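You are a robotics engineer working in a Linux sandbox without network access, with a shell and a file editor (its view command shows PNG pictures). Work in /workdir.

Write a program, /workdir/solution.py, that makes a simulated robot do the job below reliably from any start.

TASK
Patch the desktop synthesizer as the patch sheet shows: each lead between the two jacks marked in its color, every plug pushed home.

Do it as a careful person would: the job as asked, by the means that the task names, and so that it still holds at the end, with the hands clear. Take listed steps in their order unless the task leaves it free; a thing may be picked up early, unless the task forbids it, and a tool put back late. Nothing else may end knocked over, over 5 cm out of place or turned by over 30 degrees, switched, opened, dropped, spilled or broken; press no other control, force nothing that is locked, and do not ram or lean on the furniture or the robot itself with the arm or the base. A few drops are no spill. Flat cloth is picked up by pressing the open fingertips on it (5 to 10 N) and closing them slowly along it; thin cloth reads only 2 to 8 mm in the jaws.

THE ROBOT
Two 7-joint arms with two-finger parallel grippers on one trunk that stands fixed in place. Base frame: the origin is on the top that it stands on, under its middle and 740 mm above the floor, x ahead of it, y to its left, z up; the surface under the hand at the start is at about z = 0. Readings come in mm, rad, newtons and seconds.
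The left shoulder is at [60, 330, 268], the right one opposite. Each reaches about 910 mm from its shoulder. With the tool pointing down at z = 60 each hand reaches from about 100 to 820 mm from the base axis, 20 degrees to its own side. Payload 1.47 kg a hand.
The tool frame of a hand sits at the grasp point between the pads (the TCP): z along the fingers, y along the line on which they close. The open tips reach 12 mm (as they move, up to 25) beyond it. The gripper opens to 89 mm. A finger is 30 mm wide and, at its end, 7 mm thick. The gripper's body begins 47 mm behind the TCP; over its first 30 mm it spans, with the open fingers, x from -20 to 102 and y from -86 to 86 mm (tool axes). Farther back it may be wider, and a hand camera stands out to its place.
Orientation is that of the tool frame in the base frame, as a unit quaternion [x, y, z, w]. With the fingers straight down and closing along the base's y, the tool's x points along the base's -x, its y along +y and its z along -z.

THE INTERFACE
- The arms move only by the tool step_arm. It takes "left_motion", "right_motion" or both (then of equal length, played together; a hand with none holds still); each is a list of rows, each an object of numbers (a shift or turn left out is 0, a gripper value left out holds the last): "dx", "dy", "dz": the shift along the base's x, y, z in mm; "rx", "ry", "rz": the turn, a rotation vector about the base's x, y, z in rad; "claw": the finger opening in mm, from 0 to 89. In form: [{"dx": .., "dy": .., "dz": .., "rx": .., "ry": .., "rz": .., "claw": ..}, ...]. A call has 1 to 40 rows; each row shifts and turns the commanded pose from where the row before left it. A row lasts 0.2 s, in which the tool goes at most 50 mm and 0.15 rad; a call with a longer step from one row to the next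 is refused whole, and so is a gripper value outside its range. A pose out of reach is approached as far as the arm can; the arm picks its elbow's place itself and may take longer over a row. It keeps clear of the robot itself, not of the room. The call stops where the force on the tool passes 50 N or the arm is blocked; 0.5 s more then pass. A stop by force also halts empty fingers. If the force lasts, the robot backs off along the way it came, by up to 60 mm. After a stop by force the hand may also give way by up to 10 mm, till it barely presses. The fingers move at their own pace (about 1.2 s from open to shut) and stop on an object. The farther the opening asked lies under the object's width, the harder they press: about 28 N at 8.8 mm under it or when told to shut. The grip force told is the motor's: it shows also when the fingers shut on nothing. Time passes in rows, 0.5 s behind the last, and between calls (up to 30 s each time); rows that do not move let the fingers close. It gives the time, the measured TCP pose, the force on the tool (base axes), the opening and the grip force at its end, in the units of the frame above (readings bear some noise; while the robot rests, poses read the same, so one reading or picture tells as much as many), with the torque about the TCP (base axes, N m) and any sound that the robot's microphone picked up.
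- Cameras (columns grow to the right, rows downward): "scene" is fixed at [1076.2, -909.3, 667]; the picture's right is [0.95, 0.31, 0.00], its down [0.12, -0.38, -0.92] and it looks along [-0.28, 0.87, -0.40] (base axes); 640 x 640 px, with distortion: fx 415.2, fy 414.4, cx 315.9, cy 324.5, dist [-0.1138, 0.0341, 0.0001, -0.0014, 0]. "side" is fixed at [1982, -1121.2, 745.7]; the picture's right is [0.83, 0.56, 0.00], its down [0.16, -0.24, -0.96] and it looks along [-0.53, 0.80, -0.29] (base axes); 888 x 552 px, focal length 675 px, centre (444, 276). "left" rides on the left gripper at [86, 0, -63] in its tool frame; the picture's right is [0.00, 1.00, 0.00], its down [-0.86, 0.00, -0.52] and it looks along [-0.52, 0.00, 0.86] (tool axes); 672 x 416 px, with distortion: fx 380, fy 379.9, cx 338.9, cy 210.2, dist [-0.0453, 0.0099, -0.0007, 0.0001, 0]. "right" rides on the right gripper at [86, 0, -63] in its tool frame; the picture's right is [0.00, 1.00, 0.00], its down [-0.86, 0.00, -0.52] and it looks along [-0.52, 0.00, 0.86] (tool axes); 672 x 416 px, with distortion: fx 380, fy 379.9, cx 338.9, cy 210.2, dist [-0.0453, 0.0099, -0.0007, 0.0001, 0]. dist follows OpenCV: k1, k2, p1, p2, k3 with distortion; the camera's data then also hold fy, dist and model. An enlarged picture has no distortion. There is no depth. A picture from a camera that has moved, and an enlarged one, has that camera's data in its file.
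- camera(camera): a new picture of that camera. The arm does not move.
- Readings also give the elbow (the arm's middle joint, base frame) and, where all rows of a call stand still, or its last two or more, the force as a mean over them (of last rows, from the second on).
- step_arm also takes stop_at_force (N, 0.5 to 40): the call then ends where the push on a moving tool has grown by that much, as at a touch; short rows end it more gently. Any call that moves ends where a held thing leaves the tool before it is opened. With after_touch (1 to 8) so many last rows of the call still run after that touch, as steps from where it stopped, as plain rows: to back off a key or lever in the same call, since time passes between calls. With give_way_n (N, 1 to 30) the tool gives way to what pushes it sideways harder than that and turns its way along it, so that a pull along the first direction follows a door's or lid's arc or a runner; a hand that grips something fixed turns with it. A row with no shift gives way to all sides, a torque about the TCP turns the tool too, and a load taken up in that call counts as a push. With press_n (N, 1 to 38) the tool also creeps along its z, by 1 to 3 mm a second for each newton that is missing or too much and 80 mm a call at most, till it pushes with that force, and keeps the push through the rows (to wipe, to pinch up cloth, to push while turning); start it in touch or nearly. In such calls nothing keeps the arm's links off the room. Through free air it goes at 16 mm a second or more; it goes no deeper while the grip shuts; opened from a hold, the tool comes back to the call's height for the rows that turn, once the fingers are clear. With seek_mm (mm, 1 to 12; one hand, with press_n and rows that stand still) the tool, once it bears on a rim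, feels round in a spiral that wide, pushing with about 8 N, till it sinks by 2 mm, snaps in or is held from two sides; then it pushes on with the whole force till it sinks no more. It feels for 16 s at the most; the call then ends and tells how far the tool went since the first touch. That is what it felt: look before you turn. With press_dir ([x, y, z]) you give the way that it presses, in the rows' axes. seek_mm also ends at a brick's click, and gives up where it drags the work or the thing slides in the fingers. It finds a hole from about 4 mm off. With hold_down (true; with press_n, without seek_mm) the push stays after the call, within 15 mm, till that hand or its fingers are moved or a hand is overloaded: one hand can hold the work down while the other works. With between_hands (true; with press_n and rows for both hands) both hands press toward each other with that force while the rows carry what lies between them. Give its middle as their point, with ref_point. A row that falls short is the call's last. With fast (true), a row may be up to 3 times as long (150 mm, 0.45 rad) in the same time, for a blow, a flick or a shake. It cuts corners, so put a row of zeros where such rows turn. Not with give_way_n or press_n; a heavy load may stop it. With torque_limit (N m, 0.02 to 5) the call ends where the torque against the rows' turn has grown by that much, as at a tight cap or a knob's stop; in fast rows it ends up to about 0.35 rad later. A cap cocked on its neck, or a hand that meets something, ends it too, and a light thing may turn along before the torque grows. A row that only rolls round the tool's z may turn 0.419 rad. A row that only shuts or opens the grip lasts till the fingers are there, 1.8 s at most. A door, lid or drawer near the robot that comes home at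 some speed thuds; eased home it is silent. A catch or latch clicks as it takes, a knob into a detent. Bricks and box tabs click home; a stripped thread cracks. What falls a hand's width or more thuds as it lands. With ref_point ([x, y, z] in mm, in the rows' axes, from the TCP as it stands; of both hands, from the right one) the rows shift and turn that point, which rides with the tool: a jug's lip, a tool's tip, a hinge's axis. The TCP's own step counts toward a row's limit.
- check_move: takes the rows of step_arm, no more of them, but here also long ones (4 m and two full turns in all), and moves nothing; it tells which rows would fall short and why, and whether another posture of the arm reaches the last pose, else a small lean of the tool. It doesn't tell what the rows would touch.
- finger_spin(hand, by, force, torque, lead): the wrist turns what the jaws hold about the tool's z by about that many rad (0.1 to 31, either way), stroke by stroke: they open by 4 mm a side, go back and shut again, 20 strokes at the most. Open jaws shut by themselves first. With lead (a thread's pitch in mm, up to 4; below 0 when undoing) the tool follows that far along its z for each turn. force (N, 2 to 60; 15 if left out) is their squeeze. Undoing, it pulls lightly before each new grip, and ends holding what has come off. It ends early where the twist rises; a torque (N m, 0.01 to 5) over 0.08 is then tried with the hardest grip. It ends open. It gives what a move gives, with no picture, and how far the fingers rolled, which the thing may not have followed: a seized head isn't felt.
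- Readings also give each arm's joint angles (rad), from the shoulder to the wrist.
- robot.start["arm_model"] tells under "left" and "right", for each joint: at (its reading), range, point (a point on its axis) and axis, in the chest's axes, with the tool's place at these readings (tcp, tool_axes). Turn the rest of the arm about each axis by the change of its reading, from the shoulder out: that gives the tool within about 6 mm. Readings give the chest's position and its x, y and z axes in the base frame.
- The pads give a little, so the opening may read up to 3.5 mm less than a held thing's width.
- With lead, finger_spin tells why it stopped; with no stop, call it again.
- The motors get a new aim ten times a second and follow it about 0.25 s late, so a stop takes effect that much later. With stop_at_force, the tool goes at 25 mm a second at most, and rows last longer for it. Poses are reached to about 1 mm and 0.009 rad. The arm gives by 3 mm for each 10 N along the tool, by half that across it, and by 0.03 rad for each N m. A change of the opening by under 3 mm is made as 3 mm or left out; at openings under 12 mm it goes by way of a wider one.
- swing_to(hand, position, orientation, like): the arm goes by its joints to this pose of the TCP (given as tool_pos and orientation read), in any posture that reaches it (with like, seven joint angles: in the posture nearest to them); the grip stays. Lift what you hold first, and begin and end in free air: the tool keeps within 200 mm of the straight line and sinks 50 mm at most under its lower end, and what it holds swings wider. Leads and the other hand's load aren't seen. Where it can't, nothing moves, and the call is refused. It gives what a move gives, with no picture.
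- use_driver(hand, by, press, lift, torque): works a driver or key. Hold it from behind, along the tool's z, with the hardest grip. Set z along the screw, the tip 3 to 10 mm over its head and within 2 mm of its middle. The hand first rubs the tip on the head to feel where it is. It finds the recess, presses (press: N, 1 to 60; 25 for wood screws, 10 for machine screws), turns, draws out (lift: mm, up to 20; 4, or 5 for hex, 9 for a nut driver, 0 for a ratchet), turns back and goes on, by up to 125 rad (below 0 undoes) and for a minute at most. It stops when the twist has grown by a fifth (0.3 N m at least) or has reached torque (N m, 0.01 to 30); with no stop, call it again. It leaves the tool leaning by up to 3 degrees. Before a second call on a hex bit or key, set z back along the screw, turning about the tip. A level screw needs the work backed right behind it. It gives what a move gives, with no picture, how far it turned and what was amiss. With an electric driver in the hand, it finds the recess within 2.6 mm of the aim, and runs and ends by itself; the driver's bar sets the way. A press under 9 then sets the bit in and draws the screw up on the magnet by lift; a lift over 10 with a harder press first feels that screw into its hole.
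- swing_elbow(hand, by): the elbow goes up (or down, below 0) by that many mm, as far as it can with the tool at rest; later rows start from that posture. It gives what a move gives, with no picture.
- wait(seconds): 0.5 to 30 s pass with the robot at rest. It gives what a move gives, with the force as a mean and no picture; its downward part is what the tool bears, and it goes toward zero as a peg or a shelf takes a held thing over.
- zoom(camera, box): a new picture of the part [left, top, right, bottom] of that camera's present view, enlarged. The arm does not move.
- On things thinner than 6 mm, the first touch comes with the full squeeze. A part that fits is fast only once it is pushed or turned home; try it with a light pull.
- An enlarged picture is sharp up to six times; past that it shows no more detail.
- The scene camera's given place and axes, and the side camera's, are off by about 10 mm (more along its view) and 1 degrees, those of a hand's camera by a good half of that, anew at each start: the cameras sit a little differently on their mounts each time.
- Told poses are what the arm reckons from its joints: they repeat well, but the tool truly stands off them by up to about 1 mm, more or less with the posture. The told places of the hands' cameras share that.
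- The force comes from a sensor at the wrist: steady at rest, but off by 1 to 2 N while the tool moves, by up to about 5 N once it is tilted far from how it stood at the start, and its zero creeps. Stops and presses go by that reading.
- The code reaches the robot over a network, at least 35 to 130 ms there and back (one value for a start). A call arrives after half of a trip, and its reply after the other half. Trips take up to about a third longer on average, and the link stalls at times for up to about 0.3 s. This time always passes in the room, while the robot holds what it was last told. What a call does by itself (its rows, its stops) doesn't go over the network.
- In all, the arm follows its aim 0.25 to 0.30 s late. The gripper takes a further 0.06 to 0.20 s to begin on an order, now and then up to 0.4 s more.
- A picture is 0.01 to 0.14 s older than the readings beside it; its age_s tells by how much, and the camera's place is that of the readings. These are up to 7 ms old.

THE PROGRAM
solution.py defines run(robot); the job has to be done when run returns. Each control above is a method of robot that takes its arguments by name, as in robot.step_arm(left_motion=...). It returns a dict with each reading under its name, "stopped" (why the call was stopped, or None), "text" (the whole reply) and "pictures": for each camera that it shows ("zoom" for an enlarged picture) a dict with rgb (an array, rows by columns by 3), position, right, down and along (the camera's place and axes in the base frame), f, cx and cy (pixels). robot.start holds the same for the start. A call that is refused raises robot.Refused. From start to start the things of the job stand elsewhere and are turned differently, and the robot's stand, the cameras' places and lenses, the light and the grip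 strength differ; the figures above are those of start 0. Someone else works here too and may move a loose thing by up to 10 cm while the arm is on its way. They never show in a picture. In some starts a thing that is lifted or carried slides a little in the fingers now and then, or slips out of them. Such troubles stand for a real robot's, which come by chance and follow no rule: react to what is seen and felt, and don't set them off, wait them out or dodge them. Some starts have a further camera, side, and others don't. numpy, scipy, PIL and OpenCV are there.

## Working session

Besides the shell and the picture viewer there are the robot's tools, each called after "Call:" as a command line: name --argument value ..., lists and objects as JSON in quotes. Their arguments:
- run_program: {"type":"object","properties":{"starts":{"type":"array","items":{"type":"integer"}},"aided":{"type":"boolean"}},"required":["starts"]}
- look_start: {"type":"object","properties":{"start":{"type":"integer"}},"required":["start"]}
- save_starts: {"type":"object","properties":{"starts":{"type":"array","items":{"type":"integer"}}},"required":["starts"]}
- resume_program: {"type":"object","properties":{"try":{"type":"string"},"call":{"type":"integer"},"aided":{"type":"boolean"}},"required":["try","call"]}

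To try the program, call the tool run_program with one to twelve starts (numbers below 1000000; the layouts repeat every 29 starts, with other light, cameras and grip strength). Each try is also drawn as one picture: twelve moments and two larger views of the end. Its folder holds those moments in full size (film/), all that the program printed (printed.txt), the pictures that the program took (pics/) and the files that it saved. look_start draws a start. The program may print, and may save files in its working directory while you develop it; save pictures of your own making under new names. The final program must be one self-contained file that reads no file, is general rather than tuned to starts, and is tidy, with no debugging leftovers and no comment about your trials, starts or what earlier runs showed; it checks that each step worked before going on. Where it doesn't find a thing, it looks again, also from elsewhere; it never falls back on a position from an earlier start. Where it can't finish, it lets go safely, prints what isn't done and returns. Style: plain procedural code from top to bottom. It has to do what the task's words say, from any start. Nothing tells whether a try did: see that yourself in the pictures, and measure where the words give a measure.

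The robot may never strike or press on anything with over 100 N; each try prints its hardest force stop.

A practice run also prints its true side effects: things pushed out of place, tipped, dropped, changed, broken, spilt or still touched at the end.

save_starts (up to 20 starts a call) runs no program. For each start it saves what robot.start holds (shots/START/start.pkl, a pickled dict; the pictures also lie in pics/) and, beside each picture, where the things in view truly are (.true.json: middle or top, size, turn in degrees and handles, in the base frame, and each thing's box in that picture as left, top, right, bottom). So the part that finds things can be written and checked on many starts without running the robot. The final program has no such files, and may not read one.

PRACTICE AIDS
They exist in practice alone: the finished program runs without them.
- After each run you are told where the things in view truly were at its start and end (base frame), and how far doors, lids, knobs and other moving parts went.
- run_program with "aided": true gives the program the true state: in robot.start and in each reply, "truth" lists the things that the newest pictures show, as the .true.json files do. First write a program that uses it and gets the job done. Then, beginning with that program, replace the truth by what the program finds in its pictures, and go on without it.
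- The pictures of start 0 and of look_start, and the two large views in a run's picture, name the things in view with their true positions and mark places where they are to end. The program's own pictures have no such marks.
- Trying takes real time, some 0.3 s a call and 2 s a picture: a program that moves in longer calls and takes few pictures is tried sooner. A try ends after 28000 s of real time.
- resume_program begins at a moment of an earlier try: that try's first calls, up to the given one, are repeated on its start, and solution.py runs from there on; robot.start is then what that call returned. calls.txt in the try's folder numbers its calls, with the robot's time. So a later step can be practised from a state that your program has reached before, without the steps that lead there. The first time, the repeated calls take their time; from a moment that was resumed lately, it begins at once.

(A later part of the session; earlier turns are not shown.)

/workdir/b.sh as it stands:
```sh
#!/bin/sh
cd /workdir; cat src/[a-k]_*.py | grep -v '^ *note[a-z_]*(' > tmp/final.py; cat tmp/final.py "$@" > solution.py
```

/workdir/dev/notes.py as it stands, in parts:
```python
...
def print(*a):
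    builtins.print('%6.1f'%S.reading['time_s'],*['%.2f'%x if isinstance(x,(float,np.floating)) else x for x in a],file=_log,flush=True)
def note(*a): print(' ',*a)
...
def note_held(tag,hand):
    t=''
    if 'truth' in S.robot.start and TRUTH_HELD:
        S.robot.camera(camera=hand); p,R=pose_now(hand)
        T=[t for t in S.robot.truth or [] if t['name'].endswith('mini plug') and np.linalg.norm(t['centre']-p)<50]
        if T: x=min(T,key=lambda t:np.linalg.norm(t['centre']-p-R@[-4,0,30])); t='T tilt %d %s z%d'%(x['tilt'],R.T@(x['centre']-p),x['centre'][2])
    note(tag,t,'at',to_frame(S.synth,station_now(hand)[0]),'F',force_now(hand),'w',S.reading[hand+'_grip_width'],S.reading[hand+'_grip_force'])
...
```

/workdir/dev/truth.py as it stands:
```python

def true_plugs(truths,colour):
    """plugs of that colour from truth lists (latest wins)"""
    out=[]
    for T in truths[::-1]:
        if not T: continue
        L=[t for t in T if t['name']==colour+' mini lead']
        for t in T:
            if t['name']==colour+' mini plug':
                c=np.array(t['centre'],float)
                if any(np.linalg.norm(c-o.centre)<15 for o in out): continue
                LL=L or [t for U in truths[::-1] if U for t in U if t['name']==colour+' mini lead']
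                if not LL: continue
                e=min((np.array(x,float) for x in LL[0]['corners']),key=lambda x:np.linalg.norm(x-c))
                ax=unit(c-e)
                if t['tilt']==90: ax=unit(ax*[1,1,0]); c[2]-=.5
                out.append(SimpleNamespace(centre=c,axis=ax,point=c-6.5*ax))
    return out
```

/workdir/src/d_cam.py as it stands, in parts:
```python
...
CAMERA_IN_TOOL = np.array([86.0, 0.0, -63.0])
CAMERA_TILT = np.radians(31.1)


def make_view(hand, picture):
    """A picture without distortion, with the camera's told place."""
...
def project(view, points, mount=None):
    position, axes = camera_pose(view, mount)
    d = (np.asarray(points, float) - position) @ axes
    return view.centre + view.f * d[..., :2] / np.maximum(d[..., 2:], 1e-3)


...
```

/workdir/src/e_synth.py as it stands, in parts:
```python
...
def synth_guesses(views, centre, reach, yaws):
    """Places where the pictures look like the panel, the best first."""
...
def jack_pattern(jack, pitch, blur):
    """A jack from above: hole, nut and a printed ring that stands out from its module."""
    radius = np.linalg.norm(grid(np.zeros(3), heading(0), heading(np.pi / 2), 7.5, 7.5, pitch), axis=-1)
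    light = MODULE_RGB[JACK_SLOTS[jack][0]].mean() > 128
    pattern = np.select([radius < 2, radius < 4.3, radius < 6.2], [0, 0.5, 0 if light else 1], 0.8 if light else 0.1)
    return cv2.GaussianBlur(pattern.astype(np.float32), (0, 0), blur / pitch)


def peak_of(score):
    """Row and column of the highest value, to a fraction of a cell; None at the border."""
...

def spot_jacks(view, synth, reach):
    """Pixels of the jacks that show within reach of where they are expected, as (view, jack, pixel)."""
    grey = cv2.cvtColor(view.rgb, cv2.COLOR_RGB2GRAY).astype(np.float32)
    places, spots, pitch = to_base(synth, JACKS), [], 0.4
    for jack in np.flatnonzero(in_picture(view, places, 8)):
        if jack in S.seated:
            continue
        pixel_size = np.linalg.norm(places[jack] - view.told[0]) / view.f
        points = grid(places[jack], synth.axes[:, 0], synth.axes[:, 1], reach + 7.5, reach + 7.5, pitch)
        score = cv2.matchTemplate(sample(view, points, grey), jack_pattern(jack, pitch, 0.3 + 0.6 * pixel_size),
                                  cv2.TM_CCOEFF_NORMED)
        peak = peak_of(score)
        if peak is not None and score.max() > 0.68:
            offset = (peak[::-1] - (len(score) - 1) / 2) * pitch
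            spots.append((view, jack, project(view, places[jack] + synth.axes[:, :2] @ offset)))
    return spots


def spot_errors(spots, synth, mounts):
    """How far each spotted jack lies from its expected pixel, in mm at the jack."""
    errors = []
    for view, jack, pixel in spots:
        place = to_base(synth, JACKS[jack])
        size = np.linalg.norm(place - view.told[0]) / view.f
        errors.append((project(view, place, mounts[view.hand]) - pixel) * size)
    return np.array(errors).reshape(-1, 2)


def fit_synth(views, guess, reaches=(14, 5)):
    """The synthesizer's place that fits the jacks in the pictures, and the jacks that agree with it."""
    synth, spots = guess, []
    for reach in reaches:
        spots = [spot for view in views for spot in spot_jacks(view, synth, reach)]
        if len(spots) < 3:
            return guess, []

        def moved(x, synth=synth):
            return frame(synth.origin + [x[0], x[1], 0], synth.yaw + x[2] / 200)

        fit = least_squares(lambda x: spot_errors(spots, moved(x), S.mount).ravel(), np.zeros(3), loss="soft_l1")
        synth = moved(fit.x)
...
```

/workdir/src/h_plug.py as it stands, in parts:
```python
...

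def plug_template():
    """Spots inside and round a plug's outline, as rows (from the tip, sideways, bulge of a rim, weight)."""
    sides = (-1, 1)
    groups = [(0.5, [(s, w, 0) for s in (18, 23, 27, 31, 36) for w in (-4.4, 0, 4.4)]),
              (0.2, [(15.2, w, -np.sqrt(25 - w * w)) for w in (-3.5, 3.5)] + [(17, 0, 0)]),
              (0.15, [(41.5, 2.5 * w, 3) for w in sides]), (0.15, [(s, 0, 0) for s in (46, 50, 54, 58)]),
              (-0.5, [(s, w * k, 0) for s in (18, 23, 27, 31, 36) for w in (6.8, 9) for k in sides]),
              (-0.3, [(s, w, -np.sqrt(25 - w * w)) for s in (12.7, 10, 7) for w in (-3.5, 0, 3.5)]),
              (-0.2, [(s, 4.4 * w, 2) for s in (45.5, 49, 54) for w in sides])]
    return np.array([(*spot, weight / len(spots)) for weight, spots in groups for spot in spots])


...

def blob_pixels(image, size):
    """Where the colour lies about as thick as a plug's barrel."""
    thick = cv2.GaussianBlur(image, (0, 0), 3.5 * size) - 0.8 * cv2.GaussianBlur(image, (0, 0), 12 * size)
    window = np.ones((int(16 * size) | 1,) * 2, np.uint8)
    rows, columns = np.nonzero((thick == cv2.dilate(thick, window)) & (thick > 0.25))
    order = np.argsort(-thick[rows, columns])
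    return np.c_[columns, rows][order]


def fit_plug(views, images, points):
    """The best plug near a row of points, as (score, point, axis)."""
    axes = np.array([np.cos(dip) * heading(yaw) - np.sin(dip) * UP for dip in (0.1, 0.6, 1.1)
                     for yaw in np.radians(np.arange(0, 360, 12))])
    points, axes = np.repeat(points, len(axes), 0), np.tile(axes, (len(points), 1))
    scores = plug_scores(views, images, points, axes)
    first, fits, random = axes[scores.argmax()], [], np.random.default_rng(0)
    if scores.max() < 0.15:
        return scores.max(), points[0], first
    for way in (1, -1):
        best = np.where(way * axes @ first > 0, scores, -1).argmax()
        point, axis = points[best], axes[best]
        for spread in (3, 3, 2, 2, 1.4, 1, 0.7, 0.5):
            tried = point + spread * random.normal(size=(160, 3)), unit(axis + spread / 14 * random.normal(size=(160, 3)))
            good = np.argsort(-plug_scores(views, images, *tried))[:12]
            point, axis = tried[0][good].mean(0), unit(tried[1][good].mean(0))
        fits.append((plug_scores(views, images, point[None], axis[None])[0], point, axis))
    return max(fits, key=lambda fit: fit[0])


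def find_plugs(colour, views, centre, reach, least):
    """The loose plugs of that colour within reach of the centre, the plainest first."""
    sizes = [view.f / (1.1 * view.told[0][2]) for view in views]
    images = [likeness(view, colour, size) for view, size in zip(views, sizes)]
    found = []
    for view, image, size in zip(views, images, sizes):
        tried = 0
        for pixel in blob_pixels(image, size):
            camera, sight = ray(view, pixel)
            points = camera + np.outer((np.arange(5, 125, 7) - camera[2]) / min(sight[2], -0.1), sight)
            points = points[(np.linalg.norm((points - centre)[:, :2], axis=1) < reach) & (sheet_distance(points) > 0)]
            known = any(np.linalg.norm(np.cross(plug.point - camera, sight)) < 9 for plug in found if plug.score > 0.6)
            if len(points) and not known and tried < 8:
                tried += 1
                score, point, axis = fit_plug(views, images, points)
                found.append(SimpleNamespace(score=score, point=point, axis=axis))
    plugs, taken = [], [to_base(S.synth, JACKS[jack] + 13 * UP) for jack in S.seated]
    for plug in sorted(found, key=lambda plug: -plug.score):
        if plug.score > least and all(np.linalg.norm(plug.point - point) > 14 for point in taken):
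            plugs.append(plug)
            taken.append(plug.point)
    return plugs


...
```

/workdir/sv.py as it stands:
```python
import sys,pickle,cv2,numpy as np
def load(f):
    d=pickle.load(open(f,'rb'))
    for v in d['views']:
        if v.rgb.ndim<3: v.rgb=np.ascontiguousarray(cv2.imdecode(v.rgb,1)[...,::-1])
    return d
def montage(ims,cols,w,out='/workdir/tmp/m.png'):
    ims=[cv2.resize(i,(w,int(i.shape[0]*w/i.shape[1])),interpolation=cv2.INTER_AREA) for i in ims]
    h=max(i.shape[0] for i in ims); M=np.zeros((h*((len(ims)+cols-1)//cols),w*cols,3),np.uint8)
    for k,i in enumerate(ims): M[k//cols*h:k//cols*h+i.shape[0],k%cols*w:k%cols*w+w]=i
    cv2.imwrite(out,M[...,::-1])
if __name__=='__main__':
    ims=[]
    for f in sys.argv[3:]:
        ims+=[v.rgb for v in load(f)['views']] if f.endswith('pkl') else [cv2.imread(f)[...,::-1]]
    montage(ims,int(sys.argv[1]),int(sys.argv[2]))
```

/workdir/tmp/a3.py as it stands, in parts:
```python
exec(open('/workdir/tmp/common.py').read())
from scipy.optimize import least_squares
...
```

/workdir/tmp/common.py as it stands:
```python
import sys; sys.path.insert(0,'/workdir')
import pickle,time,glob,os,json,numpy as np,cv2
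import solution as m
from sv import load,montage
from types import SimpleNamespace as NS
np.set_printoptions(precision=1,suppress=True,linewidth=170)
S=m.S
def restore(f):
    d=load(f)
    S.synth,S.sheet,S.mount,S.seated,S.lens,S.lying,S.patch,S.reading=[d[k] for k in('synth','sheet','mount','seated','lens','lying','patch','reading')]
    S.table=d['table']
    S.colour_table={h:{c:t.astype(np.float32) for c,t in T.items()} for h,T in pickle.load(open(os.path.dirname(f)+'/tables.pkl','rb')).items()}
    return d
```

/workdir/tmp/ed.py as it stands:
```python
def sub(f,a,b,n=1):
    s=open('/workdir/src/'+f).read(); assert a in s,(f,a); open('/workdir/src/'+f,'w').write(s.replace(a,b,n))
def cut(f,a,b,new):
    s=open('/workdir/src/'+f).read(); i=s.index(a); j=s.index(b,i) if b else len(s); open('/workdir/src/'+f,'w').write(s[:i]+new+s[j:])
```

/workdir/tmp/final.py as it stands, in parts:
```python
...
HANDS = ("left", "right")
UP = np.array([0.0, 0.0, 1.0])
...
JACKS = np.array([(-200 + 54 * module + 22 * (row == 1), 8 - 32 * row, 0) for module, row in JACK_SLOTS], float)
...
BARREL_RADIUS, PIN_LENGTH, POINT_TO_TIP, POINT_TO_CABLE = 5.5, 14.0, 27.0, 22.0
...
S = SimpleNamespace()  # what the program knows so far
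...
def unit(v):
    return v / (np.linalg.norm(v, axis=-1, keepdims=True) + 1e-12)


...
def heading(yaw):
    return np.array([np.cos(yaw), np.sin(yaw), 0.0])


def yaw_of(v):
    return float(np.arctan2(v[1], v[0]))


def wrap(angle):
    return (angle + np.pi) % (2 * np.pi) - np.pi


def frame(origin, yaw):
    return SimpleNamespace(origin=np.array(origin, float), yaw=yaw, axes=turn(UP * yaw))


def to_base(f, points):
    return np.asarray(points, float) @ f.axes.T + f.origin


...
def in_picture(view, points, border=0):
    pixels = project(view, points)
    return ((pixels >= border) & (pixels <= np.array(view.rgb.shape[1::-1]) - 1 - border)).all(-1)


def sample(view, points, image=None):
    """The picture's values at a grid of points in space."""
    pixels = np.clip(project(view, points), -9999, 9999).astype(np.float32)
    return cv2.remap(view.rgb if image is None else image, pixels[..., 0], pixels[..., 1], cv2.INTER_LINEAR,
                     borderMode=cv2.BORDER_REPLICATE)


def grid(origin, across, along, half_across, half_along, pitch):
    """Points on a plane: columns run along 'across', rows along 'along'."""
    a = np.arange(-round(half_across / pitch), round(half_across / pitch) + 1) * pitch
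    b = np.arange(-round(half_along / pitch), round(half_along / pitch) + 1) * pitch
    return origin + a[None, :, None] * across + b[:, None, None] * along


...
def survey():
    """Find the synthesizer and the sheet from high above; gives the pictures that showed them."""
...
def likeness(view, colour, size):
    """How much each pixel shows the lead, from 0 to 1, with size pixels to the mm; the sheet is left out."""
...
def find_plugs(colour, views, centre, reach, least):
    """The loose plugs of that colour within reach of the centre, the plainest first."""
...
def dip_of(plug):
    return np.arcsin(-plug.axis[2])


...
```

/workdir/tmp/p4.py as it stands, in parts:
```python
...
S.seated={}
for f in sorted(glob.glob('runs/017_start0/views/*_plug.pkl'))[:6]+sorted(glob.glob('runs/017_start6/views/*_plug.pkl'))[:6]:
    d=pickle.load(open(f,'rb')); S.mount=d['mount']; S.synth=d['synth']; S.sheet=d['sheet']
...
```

View /workdir/tmp/m.png

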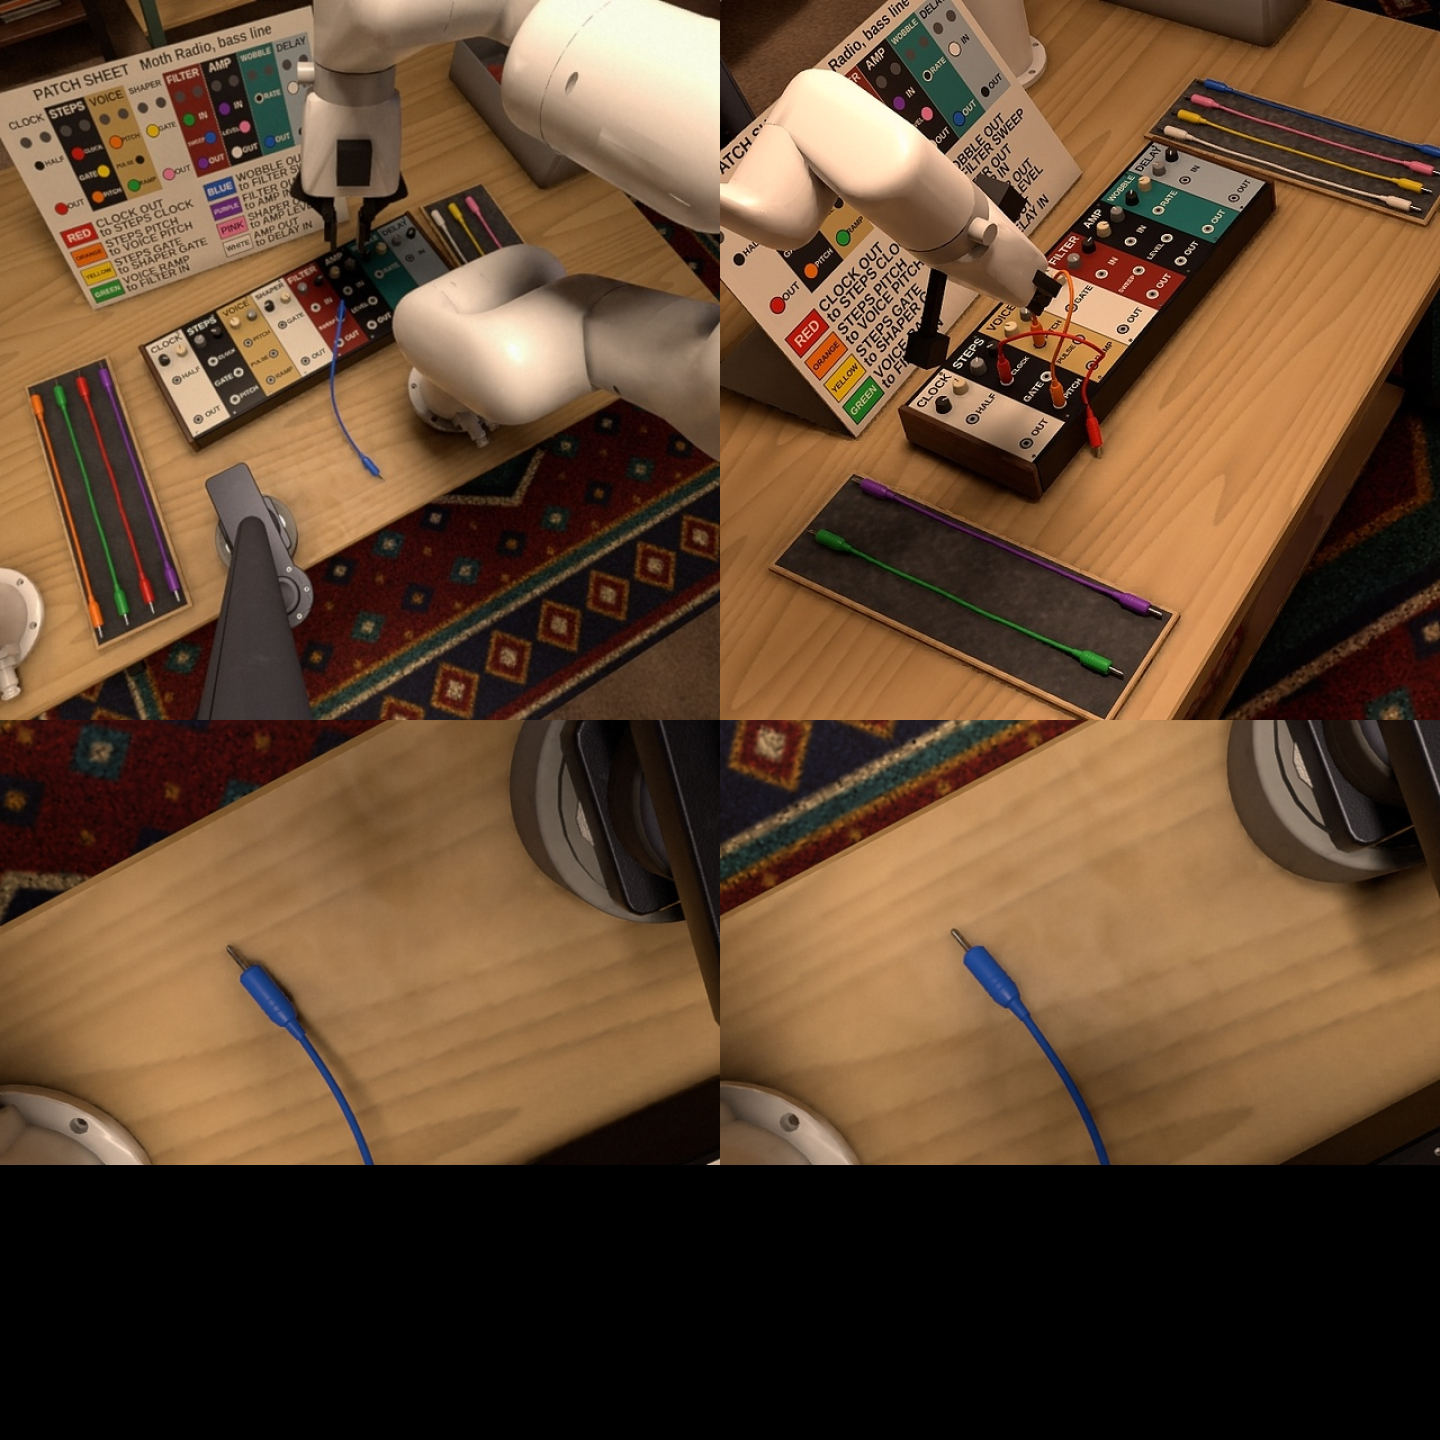

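```bash
cd /workdir && cat > tmp/a4.py <<'E'
exec(open('/workdir/tmp/common.py').read())
def truth_of(d,p):
    T=[t for v in d['views'] for t in v.truth or [] if t['name']==d['colour']+' mini plug']
    if not T: return None
    t=min(T,key=lambda t:np.linalg.norm(t['centre']-p.point)); q=min(m.true_plugs([v.truth for v in d['views']],d['colour']),key=lambda q:np.linalg.norm(q.point-p.point))
    dip=np.radians(90-t['tilt']); ax=np.cos(dip)*m.unit(q.axis*[1,1,0])-np.sin(dip)*m.UP
    return NS(point=np.array(t['centre'])-6.5*ax-.5*m.UP*(t['tilt']==90),axis=ax)
def errs(p,q):
    e=p.point-q.point
    return np.r_[e@q.axis,e@np.cross(m.UP,q.axis),e[2],np.degrees(m.wrap(m.yaw_of(p.axis)-m.yaw_of(q.axis))),np.degrees(m.dip_of(p)-m.dip_of(q))]
if __name__=='__main__':
  ims=[];E=[]
  for f in sorted(glob.glob(sys.argv[1]+'/views/*_plug.pkl')):
    d=restore(f); t=time.time(); P=m.find_plugs(d['colour'],d['views'],d['centre'],130,.55)
    if not P: print(f[5:],'none'); continue
    p=max(P,key=lambda p:p.score-np.linalg.norm(p.point-d['centre'])/500); q=truth_of(d,p)
    if q is None: continue
    E.append(errs(p,q)); print(f[5:15],f[-13:-9],d['colour'][:3],'%.2f'%p.score,'dip %2d'%np.degrees(m.dip_of(q)),E[-1],'%.1fs'%(time.time()-t))
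    for v in d['views'][:1]:
        side=m.unit(np.cross(p.axis,p.point-v.told[0])); g=m.grid(p.point-5*p.axis,-p.axis,side,35,10,.2)
        im=m.likeness(v,d['colour'],v.f/(1.1*v.told[0][2])); ims.append(np.vstack([m.sample(v,g),np.repeat((m.sample(v,g,im)*255).astype(np.uint8)[...,None],3,2)]))
  print('mean',np.mean(E,0),'rms',np.sqrt(np.mean(np.square(E),0)))
  montage(ims[:20],5,280)
E
python3 tmp/a4.py 'runs/019*'
```

```text
019_start0 0179 red 0.89 dip  0 [-2.7  2.8 -1.   1.4  9.7] 0.3s
019_start0 0243 red 0.84 dip 17 [ -1.7  -3.5   6.2  -4.1 -10.3] 0.3s
019_start0 0300 red 0.87 dip 19 [ 0.7 -0.5 -0.5  1.8 -3.3] 0.5s
019_start0 0358 red 0.84 dip 18 [ 1.4 -1.  -2.8 -0.4 10.3] 0.5s
019_start0 0413 red 0.83 dip 18 [ 2.5  2.7 -2.5 -0.5 17.7] 0.4s
019_start0 0498 red 0.84 dip 18 [ 2.5  2.6 -2.2 -0.5 17.4] 0.4s
019_start0 0518 ora 0.89 dip  0 [ 0.8 -0.   2.2 -0.1 -0.4] 0.5s
019_start0 0607 ora 0.70 dip 17 [  4.3   0.6  -5.  -10.3  29. ] 0.3s
019_start1 0318 blu 0.92 dip  0 [-1.5  0.9  0.6  0.9  1.7] 0.3s
019_start1 0400 blu 0.90 dip 17 [ 0.3  0.3 -1.3  7.  22.4] 0.2s
019_start2 0174 red 0.92 dip  0 [ 0.6 -0.6  0.4  0.6  5.3] 0.6s
019_start2 0262 red 0.92 dip  0 [-0.6  1.5  1.2  1.2 -5.7] 0.4s
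019_start2 0279 red 0.88 dip  0 [-0.2  0.5 -1.6  1.   7. ] 0.5s
019_start2 0330 red 0.88 dip  0 [ 0.9  1.5 -0.  -1.6  4.6] 0.2s
019_start2 0352 red 0.89 dip  0 [0.2 0.8 0.2 1.2 5.7] 0.5s
019_start2 0381 red 0.91 dip  0 [ 1.5  1.   3.   0.3 -3.4] 0.2s
019_start2 0457 red 0.83 dip  0 [ 0.  -0.9 -0.8 14.7 28.8] 0.2s
019_start2 0516 red 0.90 dip  6 [-0.9  0.3  1.1 -0.4 -2. ] 0.3s
019_start2 0594 ora 0.90 dip  0 [ 0.2 -0.7  0.8  0.2  5. ] 0.5s
019_start5 0168 red 0.93 dip  0 [-0.4  0.4  1.  -0.5  5.3] 0.6s
019_start5 0238 red 0.90 dip 17 [ 0.2  0.3 -1.4  0.1 12. ] 0.4s
019_start5 0295 red 0.84 dip 18 [ 0.8  0.8 -2.3  0.3 21.5] 0.3s
019_start5 0457 ora 0.92 dip  0 [-0.7  0.2  0.8 -0.9  2.1] 0.5s
019_start5 0528 ora 0.88 dip 17 [-0.5  0.5  0.8  2.3 -8.1] 0.3s
mean [ 0.3  0.4 -0.1  0.6  7.2] rms [ 1.5  1.4  2.2  4.1 12.9]
```

View /workdir/tmp/m.png

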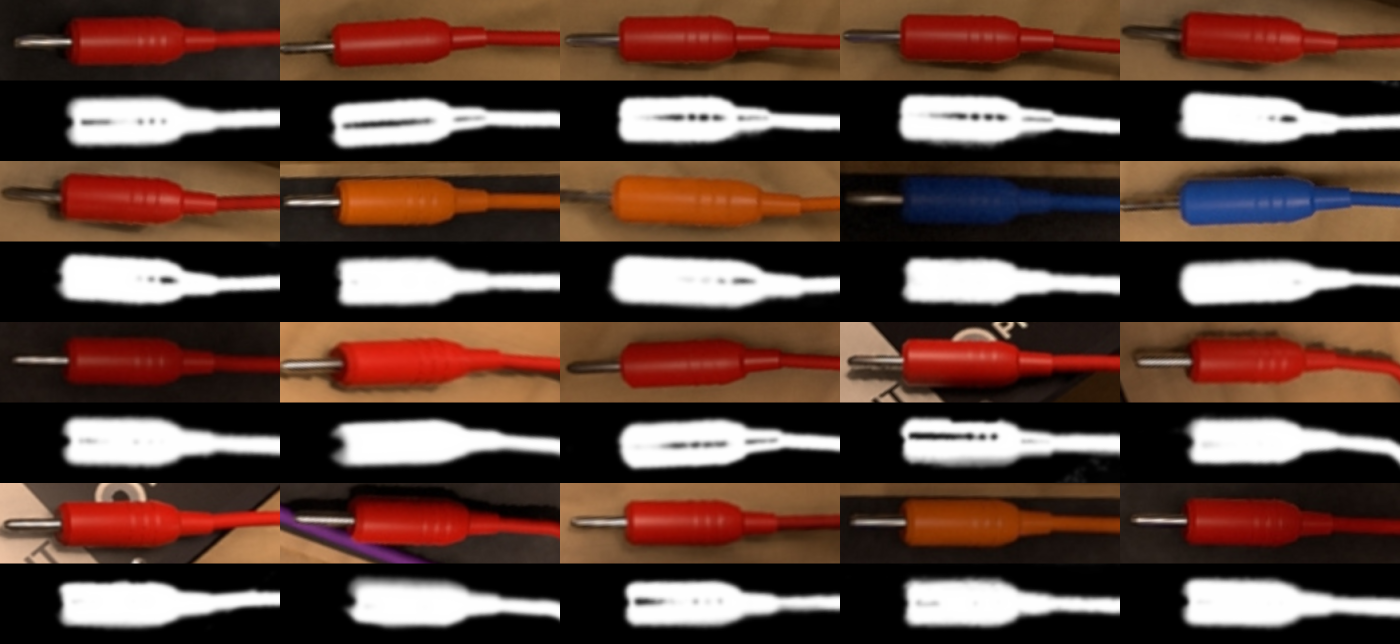

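```bash
cd /workdir && cat > tmp/e1.py <<'E'
exec(open('/workdir/tmp/ed.py').read())
cut('h_plug.py','def plug_template','def blob_pixels','''def plug_template(gap):
    """Spots just inside and outside a plug's outline, as rows (from the tip, sideways, bulge of a rim, weight)."""
    sides = [(s, k * w, 0, 0, k) for s, w in ((17, 5.6), (20, 5.6), (24, 5.6), (28, 5.6), (32, 5.6), (35, 5.5))
             for k in (-1, 1)]
    front = [(13.8, w, -np.sqrt(27 - w * w), -1, 0) for w in (-3.8, -3, 3, 3.8)]
    back = [(s, k * w, 1.5, 0, k) for s, w in ((40.5, 4.7), (46, 2.9), (49.5, 2.6)) for k in (-1, 1)]
    return np.array([(s + way * gap * ds, w + way * gap * dw, bulge, -way * weight / len(spots))
                     for weight, spots in ((0.5, sides), (0.2, front), (0.3, back))
                     for s, w, bulge, ds, dw in spots for way in (-1, 1)])


def plug_scores(views, images, points, axes, gap=1.4):
    """How well the two best pictures show a plug at each point with each axis; 1 is a perfect match."""
    from_tip, sideways, bulge, weights = plug_template(gap).T
    scores = [np.zeros(len(points))]
    for view, image in zip(views, images):
        sight = unit(points - view.told[0])
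        across = np.cross(axes, sight)
        slant = np.abs((axes * sight).sum(1)) / np.maximum(np.linalg.norm(across, axis=1), 0.3)
        along = POINT_TO_TIP - from_tip - slant[:, None] * bulge
        spots = points[:, None] + along[..., None] * axes[:, None] + sideways[:, None] * unit(across)[:, None]
        scores.append(sample(view, spots, image) @ weights * in_picture(view, points, 4))
    return np.sort(scores, axis=0)[-2:].mean(0) - 0.0004 * np.abs(points[:, 2] - 10)


''')
cut('h_plug.py','def fit_plug','def find_plugs','''def refine_plug(views, images, point, axis):
    """Draw places and axes at random, each time round the best of those before; gives (score, point, axis)."""
    random, mean, spread = np.random.default_rng(0), np.r_[point, 14 * axis], np.diag([9.0, 9, 25, 9, 9, 25])
    for gap in np.geomspace(2.2, 0.7, 12):
        tried = random.multivariate_normal(mean, spread, 240)
        tried[:, 3:] = 14 * unit(tried[:, 3:])
        good = tried[np.argsort(-plug_scores(views, images, tried[:, :3], tried[:, 3:] / 14, gap))[:24]]
        mean, spread = good.mean(0), 0.35 * spread + (good - mean).T @ (good - mean) / len(good)
    return plug_scores(views, images, mean[None, :3], unit(mean[None, 3:]))[0], mean[:3], unit(mean[3:])


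def fit_plug(views, images, points):
    """The best plug near a row of points, as (score, point, axis)."""
    axes = np.array([np.cos(dip) * heading(yaw) - np.sin(dip) * UP for dip in (0.1, 0.6, 1.1)
                     for yaw in np.radians(np.arange(0, 360, 12))])
    points, axes = np.repeat(points, len(axes), 0), np.tile(axes, (len(points), 1))
    scores = plug_scores(views, images, points, axes, 2.4)
    first = axes[scores.argmax()]
    if scores.max() < 0.15:
        return scores.max(), points[0], first
    starts = [np.where(way * axes @ first > 0, scores, -1).argmax() for way in (1, -1)]
    return max((refine_plug(views, images, points[k], axes[k]) for k in starts), key=lambda fit: fit[0])


''')
E
python3 tmp/e1.py && ./b.sh dev/truth.py && python3 tmp/a4.py 'runs/019*'
```

```text
019_start0 0179 red 0.91 dip  0 [-2.4  2.5  1.7 -0.  -1.8] 0.3s
019_start0 0243 red 0.84 dip 17 [ 1.1 -3.   4.4  0.2  0.9] 0.4s
019_start0 0300 red 0.86 dip 19 [ 1.6 -0.6 -0.1  1.2 -0.8] 0.6s
019_start0 0358 red 0.86 dip 18 [ 2.  -1.  -0.9  0.9  0.3] 0.4s
019_start0 0413 red 0.86 dip 18 [ 2.6  2.7  0.4 -0.7  0.5] 0.6s
019_start0 0498 red 0.85 dip 18 [ 2.5  2.6  0.5 -0.5  1.2] 0.6s
019_start0 0518 ora 0.84 dip  0 [ 1.9 -0.   2.5  0.1 -1.8] 0.7s
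019_start0 0607 ora 0.85 dip 17 [ 0.   0.8 -2.7 -0.4 -0.2] 0.4s
019_start1 0318 blu 0.91 dip  0 [-1.3  0.7  1.   0.7 -2.5] 0.4s
019_start1 0400 blu 0.92 dip 17 [-1.   0.1 -0.6  2.3  6.4] 0.3s
019_start2 0174 red 0.94 dip  0 [ 0.6 -0.7  1.4  0.9 -0.5] 0.9s
019_start2 0262 red 0.96 dip  0 [-0.8  2.2  1.7  0.6 -1.2] 0.4s
019_start2 0279 red 0.97 dip  0 [-1.3  0.3  0.4  2.  -0.9] 0.7s
019_start2 0330 red 0.89 dip  0 [ 1.1  2.2  1.5  1.8 -4.5] 0.4s
019_start2 0352 red 0.92 dip  0 [ 0.2 -1.1  5.1 -2.9 -7.2] 0.7s
019_start2 0381 red 0.91 dip  0 [ 1.5  1.   2.3 -0.3  0.1] 0.3s
019_start2 0457 red 0.87 dip  0 [-0.4 -3.2  4.  -1.8 -4. ] 0.3s
019_start2 0516 red 0.96 dip  6 [-1.2  0.2  1.1 -1.  -0.5] 0.5s
019_start2 0594 ora 0.92 dip  0 [ 0.4 -0.6  2.   0.8 -2.3] 0.7s
019_start5 0168 red 0.94 dip  0 [-0.4  0.3  1.9 -0.4 -1.5] 0.8s
019_start5 0238 red 0.98 dip 17 [ 0.1  0.5 -0.1  0.5  0.6] 0.6s
019_start5 0295 red 0.98 dip 18 [ 0.3  0.8  0.5  0.5 -0.7] 0.4s
019_start5 0457 ora 0.93 dip  0 [-0.5  0.3  1.5 -0.5 -2.2] 0.7s
019_start5 0528 ora 0.95 dip 17 [-0.5  0.3  0.  -0.7 -1. ] 0.3s
mean [ 0.3  0.3  1.2  0.1 -1. ] rms [1.3 1.5 2.1 1.2 2.6]
```

```bash
cd /workdir && cat > tmp/e2.py <<'E'
exec(open('/workdir/tmp/ed.py').read())
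cut('e_synth.py','def spot_jacks',None,'''def spot_jacks(view, synth, reach):
    """The pixel of each free jack that shows within reach of where it is expected."""
    grey = cv2.cvtColor(view.rgb, cv2.COLOR_RGB2GRAY).astype(np.float32)
    places, spots, pitch = to_base(synth, JACKS), {}, 0.4
    for jack in set(np.flatnonzero(in_picture(view, places, 8))) - set(S.seated):
        pixel_size = np.linalg.norm(places[jack] - view.told[0]) / view.f
        points = grid(places[jack], synth.axes[:, 0], synth.axes[:, 1], reach + 7.5, reach + 7.5, pitch)
        score = cv2.matchTemplate(sample(view, points, grey), jack_pattern(jack, pitch, 0.3 + 0.6 * pixel_size),
                                  cv2.TM_CCOEFF_NORMED)
        peak = peak_of(score)
        if peak is not None and score.max() > (0.68 if pixel_size > 0.25 else 0.58):
            offset = (peak[::-1] - (len(score) - 1) / 2) * pitch
            spots[jack] = project(view, places[jack] + synth.axes[:, :2] @ offset)
    return spots


def spot_errors(view, spots, synth, mount=None):
    """How far each spotted jack lies from its expected pixel, in mm at the jack."""
    places = to_base(synth, JACKS[list(spots)])
    size = np.linalg.norm(places - view.told[0], axis=1, keepdims=True) / view.f
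    return (project(view, places, mount) - list(spots.values())) * size


def nudged(synth, change):
    return frame(synth.origin + [change[0], change[1], 0], synth.yaw + change[2] / 200)


def fit_synth(view, guess, reaches=(20, 6)):
    """The synthesizer's place that fits the jacks in the picture, and the jacks that agree with it."""
    synth, spots = guess, {}
    for reach in reaches:
        spots = spot_jacks(view, synth, reach)
        if len(spots) < 3:
            return guess, {}
        fit = least_squares(lambda x: spot_errors(view, spots, nudged(synth, x)).ravel(), np.zeros(3), loss="soft_l1")
        synth = nudged(synth, fit.x)
    errors = np.linalg.norm(spot_errors(view, spots, synth), axis=1)
    return synth, {jack: spots[jack] for jack, error in zip(spots, errors) if error < 2.5}


def find_synth(views, centre=(330, 0), reach=300, yaws=np.radians(np.arange(0, 360, 4))):
    """The synthesizer's place and the jacks seen on it, from the picture that shows it best."""
    fits = [fit_synth(view, guess) for guess in synth_guesses(views, centre, reach, yaws) for view in views]
    return max(fits, key=lambda fit: len(fit[1]))


def calibrate(views):
    """Fit the cameras' mounts and the synthesizer's place to the jacks; each picture's own place is a little unsure."""
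    seen = [(view, spots) for view in views for spots in [fit_synth(view, S.synth)[1]] if spots]
    if min(sum(view.hand == hand for view, _ in seen) for hand in HANDS) < 3:
        return False

    def mounts(x):
        return dict(zip(HANDS, x[3:15].reshape(2, 6) * MOUNT_SPREAD))

    def misfit(x):
        synth, mount, own = nudged(S.synth, x), mounts(x), x[15:].reshape(-1, 6) * POSE_SPREAD
        errors = [spot_errors(*pair, synth, mount[pair[0].hand] + shift).ravel() for pair, shift in zip(seen, own)]
        return np.r_[np.arcsinh(np.concatenate(errors) / 0.2), x[3:]]

    fit = least_squares(misfit, np.zeros(15 + 6 * len(seen)))
    S.synth, S.mount = nudged(S.synth, fit.x), mounts(fit.x)
    note("calibrated", len(seen), S.synth.origin, *[np.r_[x[:3], 1000 * x[3:]] for x in S.mount.values()], "own", fit.x[15:].std())
    return np.median(np.abs(fit.fun)) < 1.5
''')
sub('d_cam.py','CAMERA_TILT = np.radians(31.1)\n','''CAMERA_TILT = np.radians(31.1)
MOUNT_SPREAD = np.array([5, 5, 8, 0.009, 0.009, 0.009])  # how far a camera may sit from its told place
POSE_SPREAD = np.array([0.5, 0.5, 0.5, 0.0015, 0.0015, 0.0015])  # and the hand from its own
''')
E
python3 tmp/e2.py && ./b.sh dev/truth.py && cat > tmp/a5.py <<'E'
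import builtins
src=open('/workdir/tmp/a4.py').read().split("if __name__")[0]; exec(src)
E=[]
for s in (0,1,2,5):
    c=pickle.load(open(f'/workdir/runs/016_start{s}/views/survey.pkl','rb'))
    near=[load(f)['views'][0] for f in sorted(glob.glob(f'runs/019_start{s}/views/*_aim.pkl'))]
    restore(sorted(glob.glob(f'runs/019_start{s}/views/0*.pkl'))[0]); S.seated={}; S.mount={h:np.zeros(6) for h in m.HANDS}
    t=time.time(); ok=m.calibrate(c['cal']+near*int(sys.argv[1])); syn,mo=S.synth,S.mount
    print(s,ok,'%.1fs'%(time.time()-t),syn.origin,*[np.r_[x[:3],1000*x[3:]] for x in mo.values()],'near',[m.spot_errors(v,m.spot_jacks(v,syn,12),syn).mean(0) for v in near])
    for f in sorted(glob.glob(f'runs/019_start{s}/views/*_plug.pkl')):
        d=restore(f); S.mount=mo; P=m.find_plugs(d['colour'],d['views'],d['centre'],130,.55)
        p=max(P,key=lambda p:p.score-np.linalg.norm(p.point-d['centre'])/500); q=truth_of(d,p); E.append(errs(p,q))
        if abs(E[-1][:3]).max()>2.3: print('   ',f[-13:-9],E[-1],'base %d'%np.linalg.norm(d['views'][0].told[0]-d['views'][1].told[0]))
print('mean',np.mean(E,0),'std',np.std(E,0))
E
python3 tmp/a5.py 0 | sed 's/array//g'; python3 tmp/a5.py 1 | sed 's/array//g'
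```

```text
0 True 0.7s [406.3 113.   49.8] [-5.9  0.3 12.2  3.4 -5.  -8.3] [ -4.6  -4.4   3.8   1.5   0.4 -10.8] near [([ 0.5, -0.1]), ([ 0.9, -0.2])]
    0179 [-2.4  1.8  1.4 -0.7 -1.6] base 64
1 True 0.7s [ 234.5 -190.6   49.7] [-1.2 -2.7  2.7 17.6  2.3 -0. ] [-0.3  0.5 -0.5 -2.   8.6 -2.2] near [([-0.4, -0.1])]
2 True 0.9s [409.  -69.2  51. ] [ 1.5 -4.1 -5.  -4.4 -0.3 -6.3] [ -1.1  -1.6 -10.6  -4.   -9.6   5.2] near [([ 1.7, -0.6]), ([ 0.8, -0.8]), ([ 1.6, -0.6])]
    0330 [-0.4  1.6  2.3  2.1 -5.6] base 129
    0352 [-0.4  0.2  4.5 -1.8 -4.9] base 129
    0381 [-0.7  1.7  2.5  0.1 -1. ] base 129
    0457 [-0.9 -1.5  2.9  1.5  2.7] base 127
    0516 [-2.6  0.4  1.1 -0.7 -1.2] base 128
5 True 0.6s [413.6  24.4  50.4] [-2.4  2.3 -0.1  1.7 -0.1  3.4] [-1.6 -1.1  6.   3.9 -2.7 -4.9] near [([0.2, 0.1]), ([ 0.2, -0.1]), ([-0.1, -0.5])]
mean [-0.4  0.2  1.   0.1 -1. ] std [1.1 1.2 1.3 1.2 2.8]
0 True 3.5s [406.3 113.   49.8] [-5.9  0.3 12.2  3.4 -5.  -8.3] [ -4.6  -4.4   3.8   1.5   0.4 -10.8] near [([ 0.5, -0.1]), ([ 0.9, -0.2])]
    0179 [-2.4  1.8  1.4 -0.7 -1.6] base 64
1 True 0.7s [ 234.6 -190.6   49.7] [-1.5 -2.7  2.7 17.5  3.  -1.7] [-0.7  0.4 -0.4 -2.1  9.7 -3.8] near [([-0.2, -0.2])]
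2 True 0.7s [409.  -69.4  51. ] [ 1.8 -4.2 -5.1 -4.3 -1.  -5.3] [  0.3  -2.  -10.4  -5.2 -12.7   5.7] near [([ 0.7, -0.4]), ([-0.2, -0.4]), ([ 0.5, -0.3])]
    0352 [-0.7 -0.   4.3 -2.2 -5.8] base 129
    0457 [-1.3 -1.8  2.9 -0.6 -1.8] base 127
    0516 [-2.6 -0.1  0.9 -0.9 -1.6] base 128
5 True 0.8s [413.7  24.3  50.4] [-2.4  2.3 -0.1  1.7  0.1  2.7] [-1.5 -1.3  5.9  3.5 -2.8 -5.7] near [([0. , 0.3]), ([0.1, 0.1]), ([-0.4, -0.4])]
mean [-0.4  0.1  0.9 -0.  -1.3] std [1.1 1.2 1.2 1.2 2.5]
```

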